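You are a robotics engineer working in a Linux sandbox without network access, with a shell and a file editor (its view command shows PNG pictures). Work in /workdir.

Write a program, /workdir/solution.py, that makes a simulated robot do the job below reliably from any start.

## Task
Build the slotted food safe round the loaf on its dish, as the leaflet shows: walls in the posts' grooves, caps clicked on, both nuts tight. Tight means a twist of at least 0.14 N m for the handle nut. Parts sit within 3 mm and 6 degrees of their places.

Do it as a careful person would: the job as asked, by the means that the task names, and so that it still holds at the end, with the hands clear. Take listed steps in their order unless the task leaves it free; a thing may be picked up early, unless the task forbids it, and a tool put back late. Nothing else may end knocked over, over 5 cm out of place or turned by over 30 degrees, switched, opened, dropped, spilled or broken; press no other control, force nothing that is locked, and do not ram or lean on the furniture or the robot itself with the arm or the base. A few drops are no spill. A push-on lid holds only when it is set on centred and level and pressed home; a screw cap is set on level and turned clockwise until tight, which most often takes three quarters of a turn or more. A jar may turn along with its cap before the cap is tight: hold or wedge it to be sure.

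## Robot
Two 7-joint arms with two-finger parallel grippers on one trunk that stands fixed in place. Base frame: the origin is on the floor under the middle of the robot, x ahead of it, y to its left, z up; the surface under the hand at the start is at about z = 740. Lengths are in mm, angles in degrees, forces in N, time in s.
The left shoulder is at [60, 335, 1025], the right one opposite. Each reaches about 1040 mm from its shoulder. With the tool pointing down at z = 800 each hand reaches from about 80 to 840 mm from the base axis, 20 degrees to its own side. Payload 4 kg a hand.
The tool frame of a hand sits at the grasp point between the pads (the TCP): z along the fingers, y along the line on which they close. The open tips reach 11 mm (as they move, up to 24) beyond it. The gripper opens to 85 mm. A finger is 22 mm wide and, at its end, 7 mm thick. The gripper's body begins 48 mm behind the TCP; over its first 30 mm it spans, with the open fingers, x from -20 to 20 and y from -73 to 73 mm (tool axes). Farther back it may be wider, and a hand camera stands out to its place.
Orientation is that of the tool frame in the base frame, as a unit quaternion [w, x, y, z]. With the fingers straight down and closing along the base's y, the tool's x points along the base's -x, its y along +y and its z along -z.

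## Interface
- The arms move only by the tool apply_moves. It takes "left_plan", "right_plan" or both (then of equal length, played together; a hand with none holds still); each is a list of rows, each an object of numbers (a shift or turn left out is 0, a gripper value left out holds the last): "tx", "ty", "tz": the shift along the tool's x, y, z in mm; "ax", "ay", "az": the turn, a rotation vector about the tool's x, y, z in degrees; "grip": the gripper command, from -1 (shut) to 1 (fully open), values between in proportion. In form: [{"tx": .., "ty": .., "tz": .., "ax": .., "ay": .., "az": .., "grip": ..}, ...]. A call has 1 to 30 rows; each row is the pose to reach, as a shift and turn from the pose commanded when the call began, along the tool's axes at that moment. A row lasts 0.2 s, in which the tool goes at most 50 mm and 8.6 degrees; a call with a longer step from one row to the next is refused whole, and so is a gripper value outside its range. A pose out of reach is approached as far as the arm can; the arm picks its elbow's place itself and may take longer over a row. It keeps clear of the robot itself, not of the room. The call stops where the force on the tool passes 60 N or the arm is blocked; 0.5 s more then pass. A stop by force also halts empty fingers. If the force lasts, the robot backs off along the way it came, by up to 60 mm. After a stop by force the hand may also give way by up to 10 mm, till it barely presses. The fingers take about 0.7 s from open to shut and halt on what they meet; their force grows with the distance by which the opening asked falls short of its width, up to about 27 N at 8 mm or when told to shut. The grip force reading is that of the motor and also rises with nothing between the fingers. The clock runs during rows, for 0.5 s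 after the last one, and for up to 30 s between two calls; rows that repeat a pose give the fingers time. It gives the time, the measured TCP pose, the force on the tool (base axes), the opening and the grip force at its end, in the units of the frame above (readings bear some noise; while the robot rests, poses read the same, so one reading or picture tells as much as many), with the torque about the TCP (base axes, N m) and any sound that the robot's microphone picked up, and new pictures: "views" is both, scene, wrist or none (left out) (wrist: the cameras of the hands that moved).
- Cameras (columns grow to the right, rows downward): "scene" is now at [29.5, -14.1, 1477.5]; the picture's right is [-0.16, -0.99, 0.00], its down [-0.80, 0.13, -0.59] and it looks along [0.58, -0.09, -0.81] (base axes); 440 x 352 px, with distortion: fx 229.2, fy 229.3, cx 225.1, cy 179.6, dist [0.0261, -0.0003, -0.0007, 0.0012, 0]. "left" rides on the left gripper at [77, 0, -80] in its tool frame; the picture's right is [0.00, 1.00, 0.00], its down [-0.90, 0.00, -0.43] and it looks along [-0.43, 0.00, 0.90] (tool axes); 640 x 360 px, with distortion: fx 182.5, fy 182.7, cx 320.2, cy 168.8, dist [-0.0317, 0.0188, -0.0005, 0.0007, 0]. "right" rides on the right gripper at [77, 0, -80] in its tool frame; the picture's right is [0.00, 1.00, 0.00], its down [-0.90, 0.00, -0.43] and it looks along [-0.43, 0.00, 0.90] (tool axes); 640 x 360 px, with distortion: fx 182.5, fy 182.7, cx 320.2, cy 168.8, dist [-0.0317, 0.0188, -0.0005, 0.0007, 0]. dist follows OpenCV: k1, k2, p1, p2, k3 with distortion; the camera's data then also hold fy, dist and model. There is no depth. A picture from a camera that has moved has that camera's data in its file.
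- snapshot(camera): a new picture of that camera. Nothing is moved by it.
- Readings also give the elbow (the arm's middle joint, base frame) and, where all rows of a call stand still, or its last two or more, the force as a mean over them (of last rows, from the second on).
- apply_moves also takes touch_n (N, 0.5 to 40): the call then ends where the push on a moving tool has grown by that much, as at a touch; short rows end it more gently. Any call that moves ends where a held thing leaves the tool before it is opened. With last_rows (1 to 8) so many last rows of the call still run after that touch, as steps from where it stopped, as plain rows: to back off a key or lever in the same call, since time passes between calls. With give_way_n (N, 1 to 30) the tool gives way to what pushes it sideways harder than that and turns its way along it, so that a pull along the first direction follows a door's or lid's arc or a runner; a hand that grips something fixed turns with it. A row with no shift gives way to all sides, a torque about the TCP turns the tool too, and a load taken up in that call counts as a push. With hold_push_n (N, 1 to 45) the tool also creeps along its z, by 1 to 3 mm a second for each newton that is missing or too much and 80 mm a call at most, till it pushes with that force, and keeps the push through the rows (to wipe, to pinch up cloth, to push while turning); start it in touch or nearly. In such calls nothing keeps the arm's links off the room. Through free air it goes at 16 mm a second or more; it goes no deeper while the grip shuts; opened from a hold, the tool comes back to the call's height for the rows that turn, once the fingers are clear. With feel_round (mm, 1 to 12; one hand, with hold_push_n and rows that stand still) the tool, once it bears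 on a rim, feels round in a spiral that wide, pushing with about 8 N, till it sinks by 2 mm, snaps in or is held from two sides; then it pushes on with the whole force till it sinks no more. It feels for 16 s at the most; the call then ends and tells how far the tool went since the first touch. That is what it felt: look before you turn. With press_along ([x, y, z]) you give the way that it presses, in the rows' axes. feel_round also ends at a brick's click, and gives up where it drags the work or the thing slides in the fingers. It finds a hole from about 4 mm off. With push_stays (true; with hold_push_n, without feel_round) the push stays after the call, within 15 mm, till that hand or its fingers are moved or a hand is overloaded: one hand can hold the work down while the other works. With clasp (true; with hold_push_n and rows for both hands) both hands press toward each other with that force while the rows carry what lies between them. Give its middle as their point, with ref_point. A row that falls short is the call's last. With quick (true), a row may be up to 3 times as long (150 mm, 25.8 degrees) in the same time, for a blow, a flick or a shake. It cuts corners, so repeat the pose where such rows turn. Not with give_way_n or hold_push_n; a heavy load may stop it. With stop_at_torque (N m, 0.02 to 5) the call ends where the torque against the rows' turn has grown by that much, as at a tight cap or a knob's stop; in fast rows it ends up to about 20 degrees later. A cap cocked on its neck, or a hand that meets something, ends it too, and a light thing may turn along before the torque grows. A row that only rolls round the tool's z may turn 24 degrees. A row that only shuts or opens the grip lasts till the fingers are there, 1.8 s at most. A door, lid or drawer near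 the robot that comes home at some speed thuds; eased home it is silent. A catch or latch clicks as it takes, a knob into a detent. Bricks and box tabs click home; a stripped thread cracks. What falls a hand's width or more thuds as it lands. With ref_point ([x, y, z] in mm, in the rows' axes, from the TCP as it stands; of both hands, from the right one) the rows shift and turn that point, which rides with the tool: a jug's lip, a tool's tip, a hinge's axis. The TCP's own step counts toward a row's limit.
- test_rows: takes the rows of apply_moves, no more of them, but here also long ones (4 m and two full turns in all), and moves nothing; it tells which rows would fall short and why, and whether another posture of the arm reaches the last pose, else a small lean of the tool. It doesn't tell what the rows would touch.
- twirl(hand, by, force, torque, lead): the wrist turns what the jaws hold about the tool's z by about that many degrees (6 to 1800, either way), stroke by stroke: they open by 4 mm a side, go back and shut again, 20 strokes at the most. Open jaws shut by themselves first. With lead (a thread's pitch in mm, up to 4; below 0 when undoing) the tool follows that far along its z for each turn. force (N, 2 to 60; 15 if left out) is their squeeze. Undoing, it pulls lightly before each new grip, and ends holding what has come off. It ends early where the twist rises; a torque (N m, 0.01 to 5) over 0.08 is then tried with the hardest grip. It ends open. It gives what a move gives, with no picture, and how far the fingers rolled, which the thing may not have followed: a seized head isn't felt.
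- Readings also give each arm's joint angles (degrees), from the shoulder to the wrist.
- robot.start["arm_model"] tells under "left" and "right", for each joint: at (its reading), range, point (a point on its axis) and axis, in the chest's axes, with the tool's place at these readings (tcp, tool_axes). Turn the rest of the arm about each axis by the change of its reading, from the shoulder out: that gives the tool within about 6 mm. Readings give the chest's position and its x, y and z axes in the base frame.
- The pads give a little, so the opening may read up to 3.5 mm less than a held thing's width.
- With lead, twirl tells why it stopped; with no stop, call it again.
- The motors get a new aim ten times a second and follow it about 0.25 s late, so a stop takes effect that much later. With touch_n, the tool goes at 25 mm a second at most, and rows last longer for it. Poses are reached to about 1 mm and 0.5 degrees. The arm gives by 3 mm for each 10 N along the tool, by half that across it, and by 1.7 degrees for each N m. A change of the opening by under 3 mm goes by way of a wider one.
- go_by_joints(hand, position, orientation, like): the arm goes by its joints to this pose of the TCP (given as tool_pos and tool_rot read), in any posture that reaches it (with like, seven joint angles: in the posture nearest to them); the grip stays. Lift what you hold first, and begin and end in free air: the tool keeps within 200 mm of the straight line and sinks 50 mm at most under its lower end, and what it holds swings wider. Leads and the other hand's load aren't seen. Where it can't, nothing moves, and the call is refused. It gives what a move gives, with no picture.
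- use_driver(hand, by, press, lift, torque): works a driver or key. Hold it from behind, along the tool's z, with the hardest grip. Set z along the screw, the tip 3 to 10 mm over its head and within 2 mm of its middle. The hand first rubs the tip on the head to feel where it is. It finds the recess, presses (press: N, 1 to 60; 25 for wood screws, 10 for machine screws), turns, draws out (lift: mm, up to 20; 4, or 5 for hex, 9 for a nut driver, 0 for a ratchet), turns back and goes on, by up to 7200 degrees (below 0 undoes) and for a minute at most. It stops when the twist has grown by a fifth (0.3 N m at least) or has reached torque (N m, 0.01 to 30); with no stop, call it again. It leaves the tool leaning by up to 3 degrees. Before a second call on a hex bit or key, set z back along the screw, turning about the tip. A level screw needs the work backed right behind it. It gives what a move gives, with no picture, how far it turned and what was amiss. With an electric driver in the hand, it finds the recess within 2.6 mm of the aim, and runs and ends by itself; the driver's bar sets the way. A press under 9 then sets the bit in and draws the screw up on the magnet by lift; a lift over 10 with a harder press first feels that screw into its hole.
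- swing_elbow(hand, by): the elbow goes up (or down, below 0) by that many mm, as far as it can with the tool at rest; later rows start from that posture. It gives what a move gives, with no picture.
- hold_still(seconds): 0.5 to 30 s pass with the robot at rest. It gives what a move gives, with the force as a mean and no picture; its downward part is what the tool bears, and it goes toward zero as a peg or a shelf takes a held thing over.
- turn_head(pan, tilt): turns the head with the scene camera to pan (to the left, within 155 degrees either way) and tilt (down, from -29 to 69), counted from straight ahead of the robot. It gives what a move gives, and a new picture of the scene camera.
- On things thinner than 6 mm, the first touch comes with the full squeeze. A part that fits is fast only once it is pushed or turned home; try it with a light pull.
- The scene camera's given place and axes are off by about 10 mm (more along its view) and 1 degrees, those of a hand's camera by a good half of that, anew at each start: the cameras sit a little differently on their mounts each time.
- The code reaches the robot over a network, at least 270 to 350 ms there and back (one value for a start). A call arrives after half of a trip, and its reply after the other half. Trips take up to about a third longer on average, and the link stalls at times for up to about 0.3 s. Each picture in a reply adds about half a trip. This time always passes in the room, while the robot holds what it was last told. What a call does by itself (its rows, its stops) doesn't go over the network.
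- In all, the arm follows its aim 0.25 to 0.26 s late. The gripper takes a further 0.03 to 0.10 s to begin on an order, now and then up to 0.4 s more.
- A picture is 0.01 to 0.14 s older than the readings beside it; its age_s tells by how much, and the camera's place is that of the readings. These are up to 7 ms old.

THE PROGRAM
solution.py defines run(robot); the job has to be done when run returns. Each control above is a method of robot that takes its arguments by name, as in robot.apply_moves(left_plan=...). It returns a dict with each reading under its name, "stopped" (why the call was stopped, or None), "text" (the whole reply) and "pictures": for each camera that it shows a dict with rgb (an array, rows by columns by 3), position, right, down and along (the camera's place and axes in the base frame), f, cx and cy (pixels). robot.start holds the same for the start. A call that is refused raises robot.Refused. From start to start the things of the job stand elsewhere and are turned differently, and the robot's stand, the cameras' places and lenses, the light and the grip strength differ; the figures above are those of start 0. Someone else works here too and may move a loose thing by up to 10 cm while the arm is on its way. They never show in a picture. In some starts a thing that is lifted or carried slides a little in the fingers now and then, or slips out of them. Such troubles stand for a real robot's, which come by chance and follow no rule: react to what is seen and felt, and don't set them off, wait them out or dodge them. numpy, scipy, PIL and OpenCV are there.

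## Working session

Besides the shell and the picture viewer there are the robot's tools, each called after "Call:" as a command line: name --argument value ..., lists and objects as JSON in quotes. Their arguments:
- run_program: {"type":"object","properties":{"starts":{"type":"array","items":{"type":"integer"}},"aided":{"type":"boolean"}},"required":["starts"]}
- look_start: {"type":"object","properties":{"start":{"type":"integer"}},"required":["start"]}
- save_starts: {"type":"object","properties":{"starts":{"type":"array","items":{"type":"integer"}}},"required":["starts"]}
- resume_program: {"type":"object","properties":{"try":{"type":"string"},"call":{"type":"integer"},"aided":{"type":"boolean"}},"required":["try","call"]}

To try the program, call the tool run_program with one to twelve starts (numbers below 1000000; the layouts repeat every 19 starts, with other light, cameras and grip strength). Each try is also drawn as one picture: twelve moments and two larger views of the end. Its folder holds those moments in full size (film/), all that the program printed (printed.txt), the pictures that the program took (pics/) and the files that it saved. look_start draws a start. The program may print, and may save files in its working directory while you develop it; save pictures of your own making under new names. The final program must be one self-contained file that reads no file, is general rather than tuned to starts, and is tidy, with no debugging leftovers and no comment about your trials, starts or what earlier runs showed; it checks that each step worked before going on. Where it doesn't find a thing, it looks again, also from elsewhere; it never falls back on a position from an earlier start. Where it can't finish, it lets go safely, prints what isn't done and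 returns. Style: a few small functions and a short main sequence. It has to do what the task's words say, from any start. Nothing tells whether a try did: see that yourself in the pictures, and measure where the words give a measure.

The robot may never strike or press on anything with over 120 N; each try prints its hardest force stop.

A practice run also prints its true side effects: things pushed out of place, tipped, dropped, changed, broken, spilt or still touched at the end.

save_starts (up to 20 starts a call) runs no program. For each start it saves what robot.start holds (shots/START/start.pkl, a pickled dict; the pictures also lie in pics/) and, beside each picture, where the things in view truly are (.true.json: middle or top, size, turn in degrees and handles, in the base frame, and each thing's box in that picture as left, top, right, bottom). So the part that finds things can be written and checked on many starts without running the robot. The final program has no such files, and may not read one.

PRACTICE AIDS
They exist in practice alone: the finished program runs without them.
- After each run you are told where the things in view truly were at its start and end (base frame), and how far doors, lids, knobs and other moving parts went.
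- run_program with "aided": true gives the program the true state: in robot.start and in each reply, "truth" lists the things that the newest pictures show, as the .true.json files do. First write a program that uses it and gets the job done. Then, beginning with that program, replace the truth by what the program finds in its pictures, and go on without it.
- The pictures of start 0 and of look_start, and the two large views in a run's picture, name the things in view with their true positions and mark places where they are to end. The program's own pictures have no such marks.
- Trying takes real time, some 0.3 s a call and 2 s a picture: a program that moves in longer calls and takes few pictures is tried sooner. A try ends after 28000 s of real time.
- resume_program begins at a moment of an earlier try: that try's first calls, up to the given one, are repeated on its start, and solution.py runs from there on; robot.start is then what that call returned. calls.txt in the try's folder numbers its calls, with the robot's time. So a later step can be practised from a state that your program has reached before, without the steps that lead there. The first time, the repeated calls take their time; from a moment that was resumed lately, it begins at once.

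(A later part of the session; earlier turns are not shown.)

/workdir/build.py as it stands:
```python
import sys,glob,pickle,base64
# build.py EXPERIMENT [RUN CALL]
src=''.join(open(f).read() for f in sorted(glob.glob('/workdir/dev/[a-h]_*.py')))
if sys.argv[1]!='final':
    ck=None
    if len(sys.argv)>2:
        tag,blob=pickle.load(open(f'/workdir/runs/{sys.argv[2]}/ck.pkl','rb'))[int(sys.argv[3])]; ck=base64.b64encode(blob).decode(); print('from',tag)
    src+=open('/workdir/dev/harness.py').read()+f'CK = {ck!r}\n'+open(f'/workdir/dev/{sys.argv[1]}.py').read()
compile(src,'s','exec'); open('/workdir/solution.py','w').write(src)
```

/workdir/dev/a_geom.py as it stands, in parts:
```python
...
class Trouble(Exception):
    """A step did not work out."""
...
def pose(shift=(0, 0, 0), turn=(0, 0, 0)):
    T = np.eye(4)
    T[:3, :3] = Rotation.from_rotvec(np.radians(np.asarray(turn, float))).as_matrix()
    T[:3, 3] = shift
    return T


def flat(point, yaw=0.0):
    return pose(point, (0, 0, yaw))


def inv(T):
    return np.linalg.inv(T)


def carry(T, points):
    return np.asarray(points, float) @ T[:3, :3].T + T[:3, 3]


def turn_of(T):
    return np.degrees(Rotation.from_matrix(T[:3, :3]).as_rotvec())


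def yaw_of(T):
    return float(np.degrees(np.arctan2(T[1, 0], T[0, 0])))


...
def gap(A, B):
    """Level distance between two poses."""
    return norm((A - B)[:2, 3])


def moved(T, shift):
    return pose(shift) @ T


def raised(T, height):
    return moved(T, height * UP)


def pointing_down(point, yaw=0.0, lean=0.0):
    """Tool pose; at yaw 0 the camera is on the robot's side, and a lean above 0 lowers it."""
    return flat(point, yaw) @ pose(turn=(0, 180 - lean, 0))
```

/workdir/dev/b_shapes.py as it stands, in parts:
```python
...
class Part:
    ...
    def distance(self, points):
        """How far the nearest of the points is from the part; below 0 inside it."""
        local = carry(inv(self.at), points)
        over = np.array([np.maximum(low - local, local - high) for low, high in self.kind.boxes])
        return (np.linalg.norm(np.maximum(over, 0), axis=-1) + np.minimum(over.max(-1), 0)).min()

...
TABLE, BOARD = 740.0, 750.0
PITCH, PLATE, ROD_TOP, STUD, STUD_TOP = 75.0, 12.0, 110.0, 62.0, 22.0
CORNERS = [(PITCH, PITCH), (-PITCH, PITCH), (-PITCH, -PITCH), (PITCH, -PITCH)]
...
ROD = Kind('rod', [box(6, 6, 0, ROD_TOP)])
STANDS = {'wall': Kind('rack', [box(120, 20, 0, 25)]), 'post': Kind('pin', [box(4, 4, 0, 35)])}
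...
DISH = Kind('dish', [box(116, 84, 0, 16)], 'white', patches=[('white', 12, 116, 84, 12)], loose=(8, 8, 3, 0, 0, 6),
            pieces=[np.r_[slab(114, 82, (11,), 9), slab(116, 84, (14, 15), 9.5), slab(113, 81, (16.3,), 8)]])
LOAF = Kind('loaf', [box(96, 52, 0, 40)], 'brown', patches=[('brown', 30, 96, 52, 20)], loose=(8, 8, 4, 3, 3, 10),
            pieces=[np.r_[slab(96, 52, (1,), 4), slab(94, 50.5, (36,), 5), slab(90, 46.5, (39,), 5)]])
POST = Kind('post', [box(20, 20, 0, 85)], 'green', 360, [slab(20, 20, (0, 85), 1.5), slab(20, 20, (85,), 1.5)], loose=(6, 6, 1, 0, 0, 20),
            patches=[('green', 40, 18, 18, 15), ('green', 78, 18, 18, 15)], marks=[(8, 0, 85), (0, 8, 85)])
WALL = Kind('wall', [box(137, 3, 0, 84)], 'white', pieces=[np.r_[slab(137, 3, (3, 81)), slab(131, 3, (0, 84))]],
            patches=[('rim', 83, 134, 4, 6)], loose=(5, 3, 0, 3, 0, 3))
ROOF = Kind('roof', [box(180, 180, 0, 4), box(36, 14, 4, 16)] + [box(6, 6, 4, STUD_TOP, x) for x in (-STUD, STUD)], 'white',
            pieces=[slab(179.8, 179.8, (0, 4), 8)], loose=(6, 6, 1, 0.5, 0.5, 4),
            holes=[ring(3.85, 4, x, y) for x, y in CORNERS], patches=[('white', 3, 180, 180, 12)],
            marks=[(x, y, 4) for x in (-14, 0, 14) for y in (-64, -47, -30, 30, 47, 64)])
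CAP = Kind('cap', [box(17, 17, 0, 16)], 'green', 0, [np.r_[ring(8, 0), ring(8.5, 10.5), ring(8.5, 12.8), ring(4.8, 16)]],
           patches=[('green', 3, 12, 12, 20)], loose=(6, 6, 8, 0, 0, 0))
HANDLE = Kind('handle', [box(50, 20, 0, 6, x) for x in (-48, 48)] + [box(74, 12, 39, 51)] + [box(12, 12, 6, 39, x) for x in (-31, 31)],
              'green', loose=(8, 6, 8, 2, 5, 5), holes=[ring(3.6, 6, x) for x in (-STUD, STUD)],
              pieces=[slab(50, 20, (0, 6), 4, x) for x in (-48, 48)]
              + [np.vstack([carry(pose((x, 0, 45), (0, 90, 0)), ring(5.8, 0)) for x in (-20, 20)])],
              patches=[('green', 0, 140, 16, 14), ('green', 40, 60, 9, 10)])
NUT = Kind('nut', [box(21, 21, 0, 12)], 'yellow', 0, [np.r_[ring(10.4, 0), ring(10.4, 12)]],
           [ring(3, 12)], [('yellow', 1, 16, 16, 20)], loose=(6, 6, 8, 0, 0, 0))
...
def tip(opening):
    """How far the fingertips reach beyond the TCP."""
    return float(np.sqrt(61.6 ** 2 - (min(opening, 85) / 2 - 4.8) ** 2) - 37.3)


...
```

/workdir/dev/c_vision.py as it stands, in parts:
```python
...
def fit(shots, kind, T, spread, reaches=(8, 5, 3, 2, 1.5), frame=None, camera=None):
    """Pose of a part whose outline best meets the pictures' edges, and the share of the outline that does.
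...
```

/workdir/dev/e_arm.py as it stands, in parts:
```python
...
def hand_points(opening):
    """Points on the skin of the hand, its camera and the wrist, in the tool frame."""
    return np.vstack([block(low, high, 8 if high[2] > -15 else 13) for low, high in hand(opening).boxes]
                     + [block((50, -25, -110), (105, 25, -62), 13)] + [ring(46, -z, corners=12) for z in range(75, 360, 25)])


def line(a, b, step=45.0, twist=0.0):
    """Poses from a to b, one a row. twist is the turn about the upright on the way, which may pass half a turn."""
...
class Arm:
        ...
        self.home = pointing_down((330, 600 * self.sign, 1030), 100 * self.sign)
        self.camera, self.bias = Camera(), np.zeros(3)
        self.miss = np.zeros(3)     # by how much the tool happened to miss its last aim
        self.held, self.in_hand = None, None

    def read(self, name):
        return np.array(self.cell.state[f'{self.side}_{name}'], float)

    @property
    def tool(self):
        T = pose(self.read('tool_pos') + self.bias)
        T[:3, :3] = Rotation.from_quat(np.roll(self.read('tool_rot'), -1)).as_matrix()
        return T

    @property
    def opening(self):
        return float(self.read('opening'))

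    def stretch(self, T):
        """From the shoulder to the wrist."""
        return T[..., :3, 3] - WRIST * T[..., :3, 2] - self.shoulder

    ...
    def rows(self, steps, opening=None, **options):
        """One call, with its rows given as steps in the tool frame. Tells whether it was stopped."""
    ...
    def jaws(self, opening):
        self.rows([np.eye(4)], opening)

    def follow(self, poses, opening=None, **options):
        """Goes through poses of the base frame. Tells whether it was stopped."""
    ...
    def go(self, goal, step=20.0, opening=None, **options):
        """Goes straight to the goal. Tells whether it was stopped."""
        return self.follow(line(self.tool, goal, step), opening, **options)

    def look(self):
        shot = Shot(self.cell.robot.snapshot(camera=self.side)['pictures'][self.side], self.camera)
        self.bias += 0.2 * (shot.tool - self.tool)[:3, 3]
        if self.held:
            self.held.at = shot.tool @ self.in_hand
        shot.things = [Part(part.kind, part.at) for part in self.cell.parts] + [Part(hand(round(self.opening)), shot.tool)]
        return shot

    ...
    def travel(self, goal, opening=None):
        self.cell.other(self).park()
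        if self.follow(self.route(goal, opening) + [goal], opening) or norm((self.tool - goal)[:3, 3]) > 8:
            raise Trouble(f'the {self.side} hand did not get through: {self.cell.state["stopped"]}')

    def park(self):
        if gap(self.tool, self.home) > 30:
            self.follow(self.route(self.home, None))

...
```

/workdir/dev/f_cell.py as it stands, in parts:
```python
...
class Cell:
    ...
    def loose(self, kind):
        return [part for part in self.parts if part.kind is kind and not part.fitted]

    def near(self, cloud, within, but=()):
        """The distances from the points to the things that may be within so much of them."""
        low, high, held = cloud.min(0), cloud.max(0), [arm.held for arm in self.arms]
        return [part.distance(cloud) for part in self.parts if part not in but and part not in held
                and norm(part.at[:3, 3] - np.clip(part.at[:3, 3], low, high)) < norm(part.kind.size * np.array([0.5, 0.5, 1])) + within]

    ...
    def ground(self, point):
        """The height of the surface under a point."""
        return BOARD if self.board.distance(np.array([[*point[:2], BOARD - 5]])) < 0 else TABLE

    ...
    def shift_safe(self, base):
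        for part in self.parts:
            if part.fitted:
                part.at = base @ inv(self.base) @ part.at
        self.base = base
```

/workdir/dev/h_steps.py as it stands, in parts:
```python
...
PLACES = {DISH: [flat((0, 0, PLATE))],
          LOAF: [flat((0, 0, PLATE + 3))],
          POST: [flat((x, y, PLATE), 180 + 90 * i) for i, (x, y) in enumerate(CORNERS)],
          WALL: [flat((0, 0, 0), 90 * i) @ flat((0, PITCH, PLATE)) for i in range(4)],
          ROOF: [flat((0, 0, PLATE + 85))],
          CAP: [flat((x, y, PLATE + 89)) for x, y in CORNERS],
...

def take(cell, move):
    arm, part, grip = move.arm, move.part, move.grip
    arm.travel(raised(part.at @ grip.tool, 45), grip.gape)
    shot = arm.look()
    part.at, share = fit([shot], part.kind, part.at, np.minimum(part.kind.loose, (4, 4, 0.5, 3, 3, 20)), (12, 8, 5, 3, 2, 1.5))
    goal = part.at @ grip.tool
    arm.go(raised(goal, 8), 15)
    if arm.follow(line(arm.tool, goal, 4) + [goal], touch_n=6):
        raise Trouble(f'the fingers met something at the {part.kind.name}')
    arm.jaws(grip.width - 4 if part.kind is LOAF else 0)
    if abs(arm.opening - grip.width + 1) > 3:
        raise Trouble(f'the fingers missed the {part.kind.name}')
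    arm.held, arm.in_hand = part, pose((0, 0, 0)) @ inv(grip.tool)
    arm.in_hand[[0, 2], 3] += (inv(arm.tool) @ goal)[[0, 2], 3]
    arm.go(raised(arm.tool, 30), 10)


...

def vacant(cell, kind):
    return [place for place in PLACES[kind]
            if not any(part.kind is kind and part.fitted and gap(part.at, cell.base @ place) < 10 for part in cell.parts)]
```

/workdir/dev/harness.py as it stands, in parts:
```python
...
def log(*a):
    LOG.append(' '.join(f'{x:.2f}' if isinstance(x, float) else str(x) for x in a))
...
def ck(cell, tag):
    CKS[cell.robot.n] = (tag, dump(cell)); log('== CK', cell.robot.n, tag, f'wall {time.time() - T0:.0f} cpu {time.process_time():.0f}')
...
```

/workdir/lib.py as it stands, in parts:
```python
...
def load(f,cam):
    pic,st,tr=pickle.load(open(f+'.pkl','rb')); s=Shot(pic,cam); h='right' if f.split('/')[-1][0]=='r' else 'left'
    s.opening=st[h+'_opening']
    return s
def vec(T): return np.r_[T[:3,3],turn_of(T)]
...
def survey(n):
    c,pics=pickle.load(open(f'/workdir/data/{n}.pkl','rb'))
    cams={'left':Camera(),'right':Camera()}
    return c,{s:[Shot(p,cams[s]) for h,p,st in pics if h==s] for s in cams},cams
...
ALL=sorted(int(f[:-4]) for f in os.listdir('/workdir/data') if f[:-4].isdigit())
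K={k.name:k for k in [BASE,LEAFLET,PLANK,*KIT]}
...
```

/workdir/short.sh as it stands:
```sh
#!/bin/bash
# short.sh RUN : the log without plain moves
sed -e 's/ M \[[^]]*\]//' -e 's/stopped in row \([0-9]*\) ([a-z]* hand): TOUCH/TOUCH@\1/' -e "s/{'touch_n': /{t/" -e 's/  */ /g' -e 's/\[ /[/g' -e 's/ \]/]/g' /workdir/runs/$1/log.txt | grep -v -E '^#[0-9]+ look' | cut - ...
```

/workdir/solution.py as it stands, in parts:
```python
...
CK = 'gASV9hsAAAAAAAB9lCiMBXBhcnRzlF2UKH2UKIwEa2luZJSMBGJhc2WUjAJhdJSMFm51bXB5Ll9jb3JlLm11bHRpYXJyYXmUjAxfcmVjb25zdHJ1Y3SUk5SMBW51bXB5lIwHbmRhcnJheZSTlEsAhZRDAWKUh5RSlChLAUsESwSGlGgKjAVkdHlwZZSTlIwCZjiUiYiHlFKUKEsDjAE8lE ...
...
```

View /workdir/v/a.png

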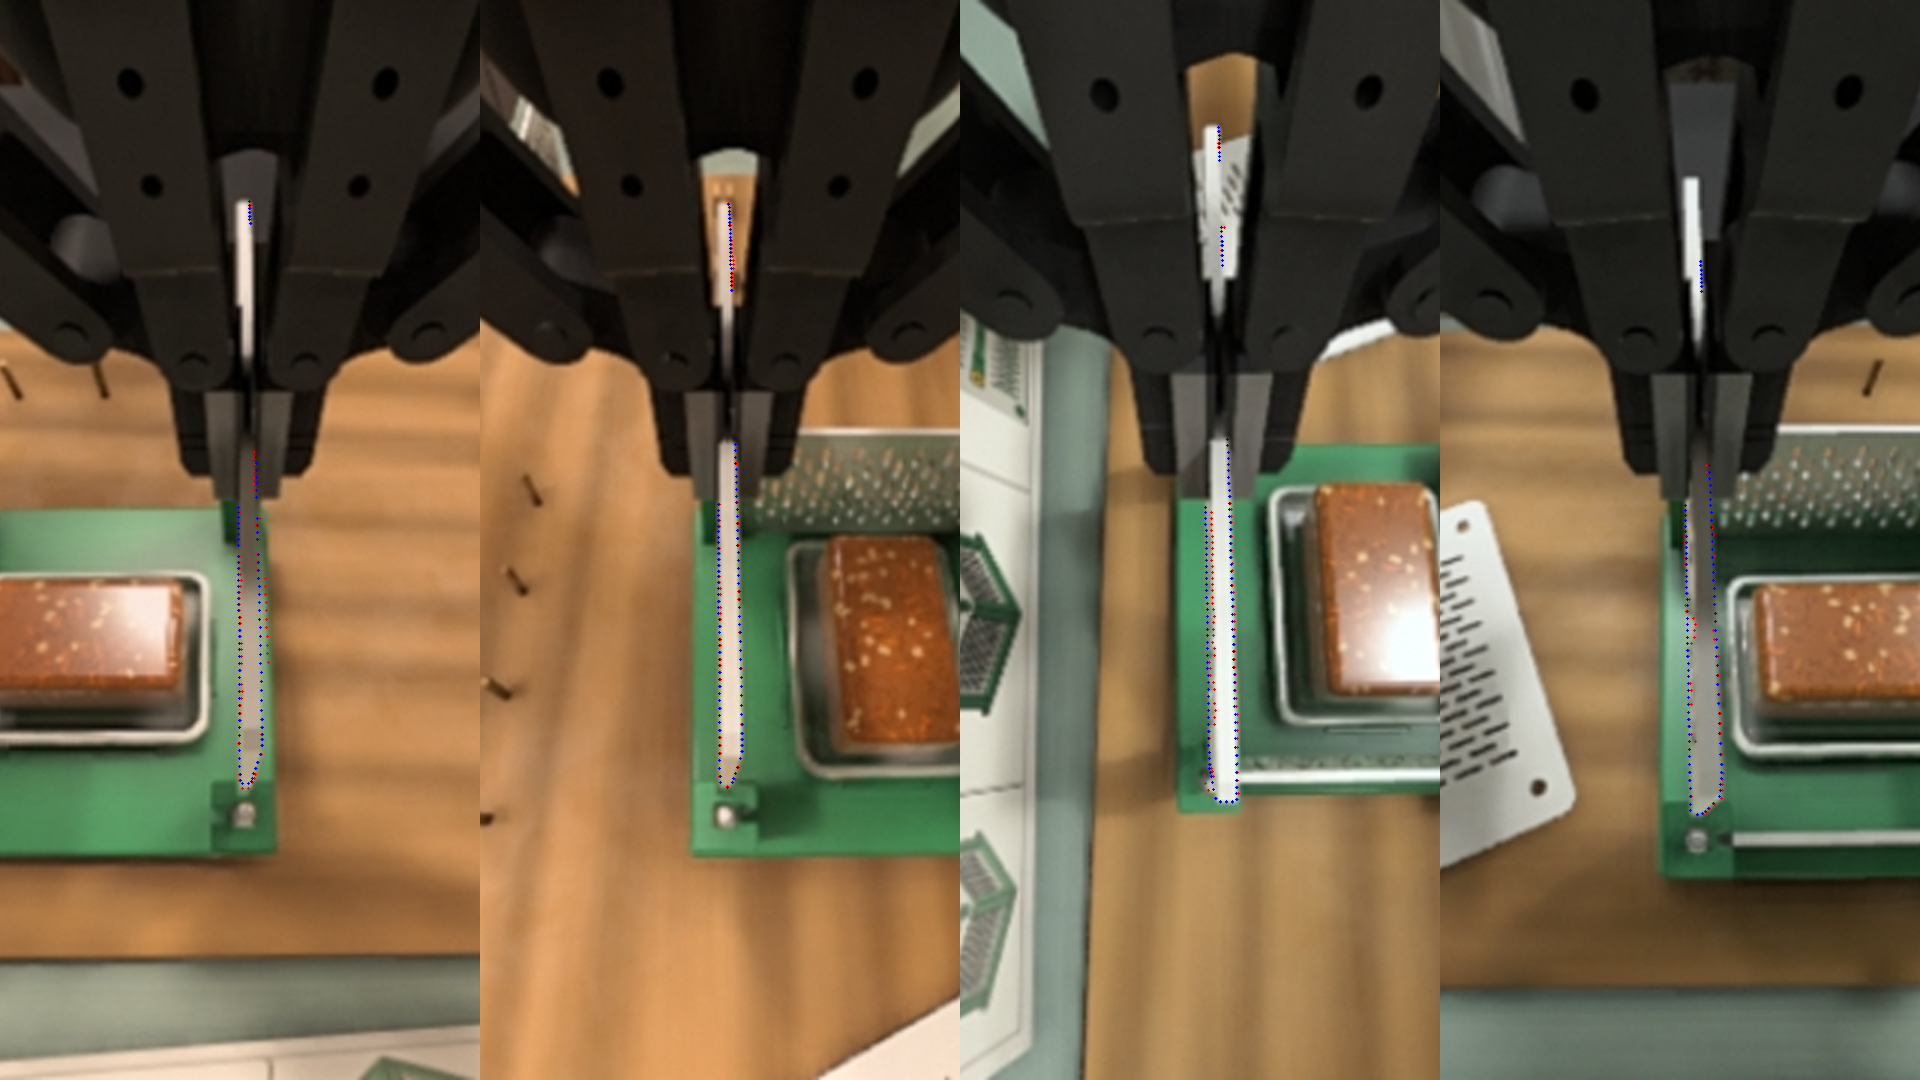

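```bash
cd /workdir && cat > dev/g_plan.py <<'E'


# ---------------------------------------------------------------- choosing hand and grip

@dataclass(eq=False)
class Grip:
    tool: np.ndarray                # in the part's frame
    width: float
    cost: float

    @property
    def gape(self):
        return self.width + (18 if self.width > 40 else 13)


def grip_set(point, width, depth, turns, leans, tilts=(0,), aside=(0,)):
    """Grips on a point, with the tips so much past it: round the part, leaning about the closing line, tilted across it."""
    return [Grip(flat((0, 0, 0), turn) @ pose(point, (tilt, 0, 0)) @ pointing_down((0, 0, 0), yaw, lean) @ pose((x, 0, depth - tip(width))),
                 width, min(abs(lean), 45) / 50 + abs(tilt) / 30 + abs(x) / 3)
            for turn, tilt, yaw, lean, x in itertools.product(turns, tilts, (0, 180), leans, aside)]


LEANS, ROUND = (0, -10, 10, -20, 20, -30, 30, -45), range(0, 180, 15)
GRIPS = {DISH: grip_set((0, 39.5, 11), 4, 5, (0, 180), (0, -10, 10)),
         LOAF: grip_set((0, 0, 26), 52, 9, (0,), LEANS),
         POST: grip_set((0, 0, 70), 20, 15, (0, 90), LEANS),
         WALL: grip_set((0, 0, 73), 3, 13, (0,), LEANS),
         ROOF: grip_set((0, 0, 11), 14, 4.5, (0,), (0, -10, 10)),
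         CAP: grip_set((0, 0, 9), 17, 5, ROUND, (0, -12, 12, -24, 24)),
         HANDLE: grip_set((0, 0, 45), 12, 11, (0,), LEANS, (0, -15, 15, -30, 30)),
         NUT: grip_set((0, 0, 7), 20.5, 4.5, ROUND, (0,))}
ENTRY = {DISH: 4, LOAF: 14, POST: ROD_TOP - PLATE, WALL: 85, ROOF: 13, CAP: 9, HANDLE: 18, NUT: 12}


@dataclass
class Move:
    cost: float
    part: Part = None
    arm: Arm = None
    grip: Grip = None
    goal: np.ndarray = None


class Planner:
    """Weighs moves for the things as they stand now."""

    def __init__(self, cell):
        self.cell, self.known = cell, {}

    def crowding(self, T, grip, part):
        """How tight it is for the open hand at a pose and on its way up from there; infinite where it does not fit."""
        key = (T.round(2) + 0).tobytes(), grip.gape, part
        if key not in self.known:
            cloud = np.concatenate([carry(raised(T, height), hand_points(round(grip.gape))) for height in (0, 12, 25, 45)])
            sunk = cloud[cloud[:, 2] < BOARD + 0.5]
            distances = np.array(self.cell.near(cloud, 15, [part]) + [self.cell.board.distance(sunk) if len(sunk) else 15])
            fits = min(distances.min(), cloud[:, 2].min() - TABLE + 0.5) > 1
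            self.known[key] = 2 * (np.maximum(1 - distances / 15, 0) ** 2).sum() if fits else np.inf
        return self.known[key]

    def effort(self, tools, lift):
        """What it costs each arm to be at these poses and so much above them."""
        strain = np.array([np.maximum(arm.strain(tools), arm.strain(raised(tools, lift))) for arm in self.cell.arms])
        return np.where((strain < 1) & (tools[..., 2, 2] < -0.45), 2 * strain ** 2, np.inf)

    def best(self, part, grips, goals, lift):
        """The cheapest move of a part to any of the goals."""
        tools = np.array([grip.tool for grip in grips])
        takes, puts = part.at @ tools[None], np.array(goals)[:, None] @ tools
        bounds = self.effort(takes, 45) + self.effort(puts, lift) + [grip.cost for grip in grips]
        best = Move(np.inf, part)
        for a, g, j in zip(*np.unravel_index(np.argsort(bounds, axis=None), bounds.shape)):
            if bounds[a, g, j] >= best.cost:
                break
            cost = bounds[a, g, j] + self.crowding(takes[0, j], grips[j], part)
            cost += self.crowding(puts[g, j], grips[j], None) if cost < best.cost else 0
            if cost < best.cost:
                best = Move(cost, part, self.cell.arms[a], grips[j], goals[g])
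        return best

    def fitting(self, part, place):
        kind = part.kind
        goals = [self.cell.base @ place @ flat((0, 0, 0), turn) for turn in np.arange(0, 360, kind.period or 15)]
        return self.best(part, GRIPS[kind], goals, ENTRY[kind] + 15)

    def next_move(self, kind, places):
        """The move of a part to a place of the safe that leaves the other parts a way too."""
        moves = [[self.fitting(part, place) for part in self.cell.loose(kind)] for place in places]
        pairs = zip(*linear_sum_assignment([[min(move.cost, 99) for move in row] for row in moves]))
        return min((moves[i][j] for i, j in pairs), key=lambda move: move.cost + 0.3 * (move.arm is None or move.arm.parked))
E
python3 - <<'E'
s=open('/workdir/dev/e_arm.py').read()
s=s.replace('''    def stretch(self, T):''','''    @property
    def parked(self):
        return gap(self.tool, self.home) < 30

    def stretch(self, T):''').replace("if gap(self.tool, self.home) > 30:","if not self.parked:")
open('/workdir/dev/e_arm.py','w').write(s)
s=open('/workdir/dev/h_steps.py').read()
a=s.index('def take'); b=s.index('def vacant')
s=s[:a]+'''CLOSE = (3, 2, 1.5)


def take(cell, move):
    arm, part, grip = move.arm, move.part, move.grip
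    arm.travel(raised(part.at @ grip.tool, 45), grip.gape)
    shot = arm.look()
    part.at, share = fit([shot], part.kind, part.at, np.minimum(part.kind.loose, (3, 3, 0.3, 2, 2, 10)))
    goal = part.at @ grip.tool
    poses = line(arm.tool, raised(goal, 25), 5)
    if arm.follow(poses + line(poses[-1], goal, 5) + [goal], touch_n=6):
        raise Trouble(f'the fingers met something at the {part.kind.name}')
    arm.jaws(grip.width - 4 if part.kind is LOAF else 0)
    if abs(arm.opening - grip.width + 1) > 3:
        raise Trouble(f'the fingers missed the {part.kind.name}')
    arm.held, arm.in_hand = part, moved(inv(grip.tool), (inv(arm.tool) @ goal)[:3, 3] * (1, 0, 1))
    arm.go(raised(arm.tool, 40), 14)


def look_in_hand(arm):
    shot = arm.look()
    T, share = fit([shot], arm.held.kind, arm.held.at, (2, 0.3, 0.7, 3 if arm.held.kind is HANDLE else 0.3, 2, 0.3), frame=shot.tool)
    arm.in_hand = inv(shot.tool) @ T
    return shot


def track_safe(cell, shot):
    roofs = [part for part in cell.parts if part.kind is ROOF and part.fitted]
    guide = (roofs + cell.parts)[0]
    T, share = fit([shot], guide.kind, guide.at, (1, 1, 0, 0, 0, 0.4), CLOSE)
    cell.shift_safe(T @ inv(guide.at) @ cell.base)


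def lower(arm, goal, entry):
    """Lowers the hand toward the goal till it touches. Tells how far above the goal that is."""
    height, heights = (arm.tool - goal)[2, 3], []
    while height > -4:
        height -= 2 if height < 7 or height > entry - 6 else 5
        heights.append(height)
    arm.follow([raised(goal, height) for height in heights], touch_n=6)
    return (arm.tool - goal)[2, 3]


def feel(arm, push, width):
    arm.rows([np.eye(4)] * 3, hold_push_n=push, feel_round=width, press_along=(-arm.tool[2, :3]).tolist())


def put(cell, move):
    arm, part = move.arm, move.part
    entry, place = ENTRY[part.kind], inv(cell.base) @ move.goal
    arm.travel(raised(move.goal @ inv(arm.in_hand), entry + 15))
    track_safe(cell, look_in_hand(arm))
    goal = cell.base @ place @ inv(arm.in_hand)
    arm.follow(line(arm.tool, raised(goal, entry + 8), 10) + [raised(goal, entry + 4)] * 2)
    height = lower(arm, goal, entry)
    log('HEIGHT', height, 'off', (arm.tool - goal)[:2, 3])
    if height > {CAP: 5, NUT: 99}.get(part.kind, 2.5):
        feel(arm, 10, 3)
        log('FELT', (arm.tool - goal)[:3, 3])
        height = (arm.tool - goal)[2, 3]
        if height > 3:
            height = lower(arm, moved(goal, (*(arm.tool - goal)[:2, 3], 0)), 0)
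    if part.kind is CAP:
        height = press(arm, goal)
    if part.kind is NUT:
        height = screw(arm, goal)
    if height > 2.5:
        raise Trouble(f'the {part.kind.name} stands {height:.1f} mm too high')
    part.at, part.fitted, arm.held = cell.base @ place, True, None
    arm.follow([arm.tool] + line(arm.tool, raised(arm.tool, 45), 15), move.grip.gape)
    shot = arm.look()
    track_safe(cell, shot)
    fit([shot], part.kind, part.at, (2, 2, 0.5, 0.5, 0.5, 3) if part.kind in (LOAF, DISH) else (0.4, 0.4, 2, 0.3, 0.3, 0.5), CLOSE)


'''+s[b:]
open('/workdir/dev/h_steps.py','w').write(s)
E
cat > dev/x2.py <<'E'
def press(arm, goal):
    for push in (12, 20, 30, 40):
        arm.follow(line(arm.tool, raised(arm.tool, -14), 2), touch_n=push)
        log('PRESS', push, (arm.tool - goal)[:3, 3])
        if 'click' in arm.cell.state['text'] or (arm.tool - goal)[2, 3] < -3: break
    return 0
NUTS=[]
def screw(arm, goal):
    cell=arm.cell; ck(cell,'nut on'); arm.look(); NUTS.append(1)
    I=np.eye(4); R=lambda a: pose(turn=(0,0,a))
    arm.rows([I,R(-20),R(-40)],29); arm.jaws(0)
    for k in range(14):
        if len(NUTS)==1:
            stop=arm.rows([R(a) for a in np.arange(10,81,10)],hold_push_n=4,stop_at_torque=0.17)
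        else:
            cell.state=cell.robot.twirl(hand=arm.side,by=80,force=30,torque=0.17,lead=1.5); stop=cell.state['stopped']
        turned=turn_of(inv(goal)@arm.tool)[2]
        log('STROKE',k,turned,(arm.tool-goal)[:3,3])
        if k%4==0: arm.look()
        if stop or turned<25: break
        arm.rows([I]+[R(-(turned+40)*f) for f in (.25,.5,.75,1)],29)
        if len(NUTS)==1: arm.jaws(0)
    arm.look()
    return 0
def anchor(arm):
    T=arm.tool
    arm.cell.state=arm.cell.robot.go_by_joints(hand=arm.side,position=arm.read('tool_pos').tolist(),orientation=arm.read('tool_rot').tolist(),like=arm.read('joint angles').tolist())
def experiment(cell):
    if not CK:
        cell.survey()
        for p in cell.parts:
            if p.kind in (CAP,NUT): p.at=flat((*p.at[:2,3],cell.ground(p.at[:3,3])))
            if p.kind in (POST,WALL,DISH,ROOF): p.at[2,3]=BOARD
        ck(cell,'survey')
    for kind in PLACES:
        while vacant(cell,kind):
            m=Planner(cell).next_move(kind,vacant(cell,kind))
            log('MOVE',kind.name,m.arm.side,m.cost,vec(m.part.at),'->',vec(inv(cell.base)@m.goal),'grip',m.grip.cost)
            take(cell,m); put(cell,m)
            try: anchor(m.arm)
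            except cell.robot.Refused as e: log('anchor refused',e)
            ck(cell,kind.name)
E
cat > dev/t12.py <<'E'
exec(open('/workdir/lib.py').read())
import sys,time
class R: pass
def make(n):
    r=R(); r.start=pickle.load(open(f'/workdir/shots/{n}/start.pkl','rb')); cell=Cell(r)
    d=[Part(K[a],b) for a,b in pickle.load(open(f'/workdir/data/det{n}.pk','rb'))]
    cell.board=d.pop(); cell.base=d[0].at; d[0].fitted=True
    cell.parts=d+[Part(ROD, cell.base @ flat((x, y, 0)), True) for x, y in CORNERS]
    cell.parts += [Part(STANDS[part.kind.name], flat(part.at[:3, 3], yaw_of(part.at))) for part in cell.parts if part.kind.name in STANDS]
    for p in cell.parts:
        if p.kind in (CAP,NUT): p.at=flat((*p.at[:2,3],cell.ground(p.at[:3,3])))
    return cell
if __name__=='__main__':
  for n in map(int,sys.argv[1:]) if sys.argv[1:] else ALL[:-1]:
    cell=make(n); t=time.time(); print(n,end=': ')
    for kind in PLACES:
        print(kind.name,end=' ')
        while vacant(cell,kind):
            m=Planner(cell).next_move(kind,vacant(cell,kind))
            print(f'{m.arm.side[0]}{m.cost:.1f}'+('*' if m.grip.cost else '') if m.arm else 'INF',end=' ')
            m.part.at=m.goal if m.arm else cell.base@vacant(cell,kind)[0]; m.part.fitted=True
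    print(round(time.time()-t),flush=True)
E
(python3 dev/t12.py 0 1 2 3 4 5 6 7 8 > /tmp/a.txt &  python3 dev/t12.py 9 10 11 12 14 15 16 17 18 > /tmp/b.txt; wait); cat /tmp/a.txt /tmp/b.txt; python3 build.py x2
```

```text
0: dish r1.7* loaf r1.0* post r0.0 r0.1 r0.3* r0.4* wall r0.0 r0.2* r0.3* r0.7* roof r0.0 cap r1.5 l1.7 r2.2* l3.2* handle l0.9* nut r2.3 INF 7
1: dish l1.2 loaf r1.5* post r0.0 l0.0 l0.1 l0.2* wall l0.0 r0.2* r0.2* l0.4* roof r0.2 cap l1.5 r1.5 l2.1* l3.4* handle l0.0 nut r1.3 l1.4 7
2: dish l1.2 loaf r1.3* post l0.0 r0.1 r0.1 l0.3* wall l0.0 l0.0 r0.3* l0.4* roof r0.0 cap l1.7 r2.0 l2.2* l3.0 handle l0.2* nut l0.7 l2.9 6
3: dish l1.2 loaf r0.7 post r0.0 l0.0 l0.1 l0.2* wall l0.0 r0.2* l0.3* r0.3 roof r0.2 cap l1.5 r1.5 l1.5 r2.1* handle l0.2 nut l0.8 INF 8
4: dish l1.2 loaf l1.0* post l0.0 r0.0 l0.1 r0.2 wall r0.2* l0.3 r0.5* l0.5* roof r0.5* cap r1.5 r1.5 l2.1* r3.2* handle l0.0 nut INF INF 8
5: dish r2.2* loaf r1.2* post l0.1 r0.2* r0.2* r0.4* wall r0.0 r0.0 r0.0 r0.2* roof r0.1 cap r1.5 l1.5 r1.6 l2.2* handle l0.4* nut l3.1 INF 8
6: dish l1.2* loaf r0.8* post l0.0 r0.1 r0.1 l0.4* wall l0.0 l0.0 r0.3* l0.4* roof r0.0 cap r1.5 l1.7 l2.2* l2.4* handle l0.8* nut l0.9 INF 6
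7: dish l1.3* loaf r1.7* post l0.0 l0.0 r0.1 l0.1 wall r0.1 r0.2* l0.2* r0.3* roof r0.7* cap r1.5 r2.0 l2.1* l2.2* handle l0.0 nut l0.7 r0.7 7
8: dish l1.2 loaf r1.0* post l0.0 r0.0 r0.2* l0.2* wall l0.0 l0.0 l0.4* r0.4* roof r0.0 cap l1.5 l2.2* l2.2 l3.0* handle l0.1 nut r0.8 r0.9 6
9: dish l1.2 loaf r1.2* post l0.0 l0.0 r0.1 l0.2 wall r0.1 r0.2* l0.3* r0.3* roof r0.3* cap l1.5 r1.7 l1.9 l2.1* handle r2.9* nut l2.0 INF 8
10: dish l1.2 loaf r1.2* post l0.0 r0.0 l0.1 l0.2* wall l0.0 r0.2* r0.2* l0.4* roof r0.2* cap l1.6 l1.6 l1.9 l4.4* handle l0.0 nut l0.7 l1.3 6
11: dish l1.2* loaf r0.8* post r0.0 l0.0 l0.1 l0.2 wall l0.0 r0.2* r0.3 l0.3* roof r0.2* cap l1.5 r1.5 l1.6 l1.7 handle l0.0 nut l0.7 l1.3 8
12: dish l2.2* loaf r1.5* post r0.0 l0.1 r0.2 r0.3* wall r0.0 l0.2 r0.2* l0.2* roof r0.0 cap l1.5 r1.5 r1.5 l2.3* handle l0.5* nut r0.8 r1.1 7
14: dish l1.2* loaf r1.3* post r0.0 l0.0 l0.1 l0.2* wall l0.0 r0.2* r0.2* l0.4* roof r0.2 cap r1.5 r1.5 l1.6 l2.2 handle l0.0 nut r0.7 l0.8 6
15: dish l1.2 loaf l0.8* post l0.0 r0.0 l0.1 l0.2* wall l0.0 r0.2* r0.2* l0.4* roof r0.2* cap r1.5 r1.5 l1.5 l1.6 handle r1.0* nut r0.7 INF 7
16: dish l1.2* loaf r1.2* post r0.0 l0.0 l0.1 l0.2* wall l0.0 r0.2* l0.2* r0.3 roof r0.2 cap l1.5 r1.8 l2.1 r2.3* handle l0.1 nut l0.7 l1.2 8
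17: dish l1.2 loaf r1.6* post r0.0 l0.0 l0.0 r0.1 wall l0.0 l0.3 l0.5* r0.4* roof r0.1 cap l1.5 l1.6 r2.0 l2.3* handle r1.3* nut l1.3 INF 9
18: dish l1.2* loaf r2.4* post l0.0 l0.1 l0.2 r0.2* wall r0.0 r0.0 r0.0 l0.2 roof r0.5* cap l1.5 r1.7 r1.8 r2.4* handle l0.1 nut l0.8 INF 10
```

Call:
run_program --starts '[14]' --aided true

```text
start 14: the program ran to its end; ended at 839 s after 327 calls; force stops 0; side effects: none; picture: runs/014_start14/film.png
truly, at the start (base frame, mm): cake dish middle [347.0, -270.0, 758.0], turned -86.0 degrees; carrot cake loaf middle [360.0, -487.0, 770.0], turned 83.0 degrees; corner post middle [337.0, 30.0, 792.0], turned -90.0 degrees; corner post middle [337.0, -28.0, 792.0], turned 180.0 degrees; corner post middle [337.0, -86.0, 792.0], turned 90.0 degrees; corner post middle [337.0, -144.0, 792.0], turned 0.0 degrees; slotted wall middle [319.0, 270.0, 792.0], turned -90.0 degrees; slotted wall middle [364.0, 270.0, 792.0], turned -90.0 degrees; slotted wall middle [409.0, 270.0, 792.0], turned -90.0 degrees; slotted wall middle [454.0, 270.0, 792.0], turned -90.0 degrees; slotted roof middle [537.0, -305.0, 761.0], turned -87.0 degrees; bow handle middle [531.0, 293.0, 776.0], turned 113.0 degrees; rod cap middle [705.0, 208.0, 748.0], turned -31.0 degrees; rod cap middle [617.0, 387.0, 748.0], turned 107.0 degrees; rod cap middle [341.0, 103.0, 758.0], turned -107.0 degrees; rod cap middle [378.0, 120.0, 758.0], turned -27.0 degrees
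truly, at the end (base frame, mm): cake dish middle [521.0, -69.0, 770.0], turned -90.0 degrees; carrot cake loaf middle [519.0, -68.0, 786.0], turned -89.0 degrees; corner post middle [595.0, -144.0, 804.0], turned 91.0 degrees; corner post middle [445.0, 6.0, 804.0], turned -91.0 degrees; corner post middle [445.0, -144.0, 804.0], turned -8.0 degrees; corner post middle [596.0, 6.0, 804.0], turned -178.0 degrees; slotted wall middle [595.0, -70.0, 804.0], turned -90.0 degrees; slotted wall middle [520.0, 5.0, 804.0], turned 180.0 degrees; slotted wall middle [520.0, -145.0, 804.0], turned -180.0 degrees; slotted wall middle [446.0, -69.0, 804.0], turned -90.0 degrees; slotted roof middle [521.0, -70.0, 858.0], turned 90.0 degrees; bow handle middle [522.0, -70.0, 877.0], turned 90.0 degrees; rod cap middle [446.0, -144.0, 859.0], turned -18.0 degrees; rod cap middle [596.0, 6.0, 859.0], turned 15.0 degrees; rod cap middle [595.0, -144.0, 859.0], turned -146.0 degrees; rod cap middle [446.0, 6.0, 859.0], turned -145.0 degrees
```

```bash
cd /workdir; ./short.sh 014_start14 200 | grep -E "MOVE|HEIGHT|FELT|fit|PRESS|heard|refused" | cut -c1-130 | sed -e 's/ turn \[/ t[/' -e 's/ at \[.*//' -e 's/ fit / /' -e 's/share //' -e 's/shift //' | awk '/^MOVE/{printf "\n%s %s %s:",$1,$2,$3; next}{printf " |%s",$0}' | cut -c1-620
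```

```text
MOVE dish left: | dish 0.97 [1.12 -0. -0.07] t[0. 0. 0.3] | dish 0.96 [-0.15 -0.1 -0.14] t[0.16 0.02 0.02] | base 0.93 [0.42 -0.04 0.] t[0. 0. 0.07] |HEIGHT -0.09 off [0.73 0.1] | base 0.90 [-0.07 -0.22 0.] t[0. 0. 0.06] | dish 0.97 [0.27 0.27 -0.17] t[-0.01 0. 0.02]
MOVE loaf right: | loaf 0.66 [0.87 1.14 -0.21] t[-1.55 1.35 -0.63] | loaf 0.33 [0.12 -1.22 -0.06] t[0.31 -0.17 -0.02] | base 0.77 [-0.06 0.04 0.] t[0. 0. -0.06] |HEIGHT 1.36 off [-1.9 -1.33] | base 0.79 [-0.01 1.16 0.] t[0. 0. -0.13] | loaf 0.58 [-0.98 -0.16 -0.09] t[-0.35 0.03 0.47]
MOVE post right: | post 0.91 [0.02 0.05 -0.01] t[0. 0. 1.28] | post 0.87 [-0.11 0.78 -0.25] t[0.25 0.1 -0.02] | base 0.87 [-0.66 0.19 0.] t[0. 0. -0.14] |HEIGHT 98.21 off [-0.35 -0.18] |FELT [0.85 0.62 18.01] | base 0.90 [0.18 -0.35 0.] t[0. 0. -0.] | post 0.75 [0.22 0.02 -0.48] t[-0. 0.15 0.04]
MOVE post left: | post 0.86 [0.62 -0.36 -0.02] t[0. 0. 0.76] | post 0.90 [0.16 0.04 0.18] t[-0.03 -0.3 0.01] | base 0.85 [0.85 0.13 0.] t[0. 0. 0.38] |HEIGHT -0.05 off [-0.15 0.84] | base 0.82 [-0.43 0.96 0.] t[0. 0. -0.44] | post 0.81 [-0.07 -0.41 0.26] t[0.08 -0.12 -0.09]
MOVE post left: | post 0.77 [0.37 0.13 -0.02] t[0. 0. -0.48] | post 0.72 [0.21 0.05 -0.16] t[0.04 0.25 0.03] | base 0.98 [-1.13 -1.73 0.] t[0. 0. 0.12] |HEIGHT 98.76 off [0.11 -0.27] |FELT [-0.09 2.83 19.06] | base 0.96 [-0.29 0.5 0.] t[0. 0. -0.36] | post 0.91 [0.01 0.47 -0.05] t[-0.16 0.06 -0.04]
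MOVE post left: | post 0.92 [-0.05 -0.57 -0.01] t[0. 0. -0.94] | post 0.67 [-0.69 0.34 -0.28] t[0.14 0.19 0.04] | base 0.93 [-0.25 0.98 0.] t[0. 0. 0.19] |HEIGHT 98.76 off [-0.14 0.82] |FELT [1.46 0.12 18.36] | base 0.74 [0.61 0.56 0.] t[0. 0. -0.03] | post 0.59 [0.27 -0.6 -1.75] t[0.04 0.15 -0.2]
MOVE wall left: | wall 1.00 [0.84 0.22 -0.04] t[-0.01 0.03 -0.12] | wall 0.95 [-0.73 0.51 -0.01] t[0.15 0.4 0.08] | base 0.99 [0.59 -0.96 0.] t[0. 0. -0.21] |HEIGHT -0.12 off [0.73 0.95] | base 0.90 [-0.26 0.33 0.] t[0. 0. -0.03] | wall 0.99 [0.83 -0.01 -0.17] t[0.01 0.68 0.02]
MOVE wall left: | wall 0.99 [0.92 0.18 -0.04] t[-0.01 0.17 -0.12] | wall 0.88 [-0.76 -0.32 -0.19] t[-0.16 -0.23 0.01] | base 0.98 [-0.69 -0.96 0.] t[0. 0. 0.05] |HEIGHT -0.10 off [0.05 -0.9] | base 0.98 [0.22 0.15 0.] t[0. 0. 0.04] | wall 0.98 [-0.02 -0.63 -0.69] t[0.08 0. -0.2]
MOVE wall right: | wall 1.00 [-1.04 -0.15 0.05] t[-0.01 0.89 -0.24] | wall 0.92 [0.52 -0.09 0.05] t[-0.03 -0.09 -0.07] | base 0.81 [-0.76 0.01 0.] t[0. 0. -0.01] |HEIGHT -0.01 off [-0.43 0.35] | base 0.95 [0.2 0.93 0.] t[0. 0. 0.11] | wall 0.93 [0.01 0.35 -0.18] t[0.39 0.01 -0.69]
MOVE wall right: | wall 1.00 [-1.21 1. 0.05] t[-0.02 1.22 -0.31] | wall 1.00 [0.16 -0.55 -0.02] t[-0.19 -0.11 0.03] | base 0.86 [-0.8 0.34 0.] t[0. 0. -0.03] |HEIGHT -0.07 off [0.34 -0.5] | base 0.92 [1.51 -0.16 0.] t[0. 0. 0.21] | wall 0.89 [-0.74 0.01 0.86] t[-0.02 -0.31 -0.64]
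MOVE roof right: | roof 1.00 [0.7 0.7 0.03] t[-0.41 -0.09 0.] | roof 0.91 [0.11 -0.25 -0.06] t[0.13 -0.09 -0.06] | base 0.00 [0. 0. 0.] t[0. 0. -0.] |HEIGHT 0.04 off [0.64 0.41] | roof 1.00 [0.25 0.23 -0.] t[0. 0. -0.26] | roof 1.00 [0.05 0.1 0.32] t[-0.14 0.04 -0.01]
MOVE cap right: | cap 0.94 [-0.19 0.88 0.] t[0. 0. 0.] | cap 0.56 [0.26 0.11 -0.18] t[0.03 0.1 0.] | roof 0.81 [-0.97 0.55 -0.] t[0. 0. -0.05] |HEIGHT 1.32 off [1.06 0.13] |#185 t462 apply r 7 {t12} [595.6 -143.6 879.3] F [-0.2 -0.3 0.1] op 16.90 41.20 TOUCH@5 heard=snap |PRESS 12 [1.16 -0.07 0.12] |PRESS 20 [1.16 -0.07 0.12] |PRESS 30 [1.26 0.13 0.02] |PRESS 40 [2.26 0.03 -3.88] | roof 0.90 [-0.68 0.11 -0.] t[0. 0. 0.12] | cap 1.00 [0.02 -0.17 -1.25] t[0.01 0. 0.]
MOVE cap right: | cap 0.97 [-0.1 0.93 0.] t[0. 0. 0.] | cap 0.81 [-0.34 -0. -0.08] t[-0.01 0.37 0.] | roof 1.00 [1.44 -0.67 0.] t[0. 0. 0.17] |HEIGHT 1.53 off [0.2 -0.45] |#201 t499 apply r 7 {t12} [446.9 6.7 879.3] F [0.6 -0.2 1.] op 16.70 41.60 TOUCH@5 heard=snap |PRESS 12 [-0. -0.35 0.23] |PRESS 20 [-0. -0.35 0.13] |PRESS 30 [-0. -0.35 -0.27] |PRESS 40 [0.9 0.15 -3.87] | roof 1.00 [-0.07 0.16 0.] t[0. 0. 0.01] | cap 0.98 [-0.03 -0.28 0.45] t[0.03 -0.01 -0.01]
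MOVE cap left: | cap 1.00 [0.82 -0.18 0.01] t[0. 0. 0.] | cap 0.79 [0.24 0.12 0.03] t[0.04 -0.09 0.] | roof 1.00 [0.38 0.02 -0.] t[0. 0. -0.01] |HEIGHT 1.68 off [0.09 -0.26] |#218 t540 apply l 7 {t12} [447.4 -143. 878.3] F [3.7 -0.2 0.] op 16.80 41.20 TOUCH@6 heard=snap |PRESS 12 [0.39 -0.26 0.28] |PRESS 20 [-0.21 0.04 0.48] |PRESS 30 [-0.31 -0.06 0.28] |PRESS 40 [0.19 -0.56 -3.02] | roof 1.00 [-0.34 -0.12 -0.] t[0. 0. -0.1] | cap 0.95 [0.13 -0.75 -0.89] t[0.06 -0.01 0.]
MOVE cap left: | cap 1.00 [0.31 0.17 0.02] t[0. 0. 0.] | cap 0.82 [0.18 0.12 0.02] t[0.02 -0.15 0.] | roof 0.83 [-1.31 -0.27 0.] t[0. 0. 0.25] |HEIGHT 1.53 off [1.06 -0.47] |#234 t576 apply l 7 {t12} [593.6 6.3 880.6] F [1.3 -0.4 0.] op 17.00 42.30 TOUCH@7 heard=snap |PRESS 12 [1.06 -0.27 0.33] |PRESS 20 [1.06 -0.37 0.33] |PRESS 30 [2.06 -0.27 -5.17] | roof 0.85 [-0.21 -0.09 0.] t[0. 0. -0.01] | cap 1.00 [0.11 -0.43 -1.37] t[0.04 0.01 0.]
MOVE handle left: | handle 0.80 [0.57 -0.35 -0.] t[0.23 0.07 -0.12] | handle 0.75 [-0.34 0.37 -0.09] t[1.56 0.3 0.04] | roof 0.99 [1.62 0.25 -0.] t[0. 0. -0.05] |HEIGHT -1.75 off [0.09 -0.92] | roof 0.99 [-0.5 0.32 0.] t[0. 0. -0.07] | handle 0.72 [0.31 -0.02 -0.45] t[0.03 -0.09 0.07]
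MOVE nut left: | nut 0.70 [0.42 -0.14 -0.] t[0. 0. 0.] | nut 0.80 [-0.11 0.22 0.1] t[-0.84 0.03 0.01] | roof 0.86 [0.21 -0.39 0.] t[0. 0. 0.31] |HEIGHT 5.89 off [-0.67 -0.37] | roof 0.96 [0.01 -1.47 -0.] t[0. 0. -0.] | nut 0.75 [-0.11 -0.12 3.56] t[-0.02 -0.02 -0.]
MOVE nut right: | nut 0.66 [-0.15 0.78 0.01] t[0. 0. 0.] | nut 0.81 [0.01 -0.11 -0.33] t[-0.57 -0.02 0.] | roof 1.00 [-0.53 0.24 -0.] t[0. 0. 0.04] |HEIGHT 5.55 off [0.4 -0.52] | roof 0.86 [0.75 -0.38 -0.] t[0. 0. -0.33] | nut 0.85 [0.13 -0.1 2.18] t[0.03 -0. -0.]
```

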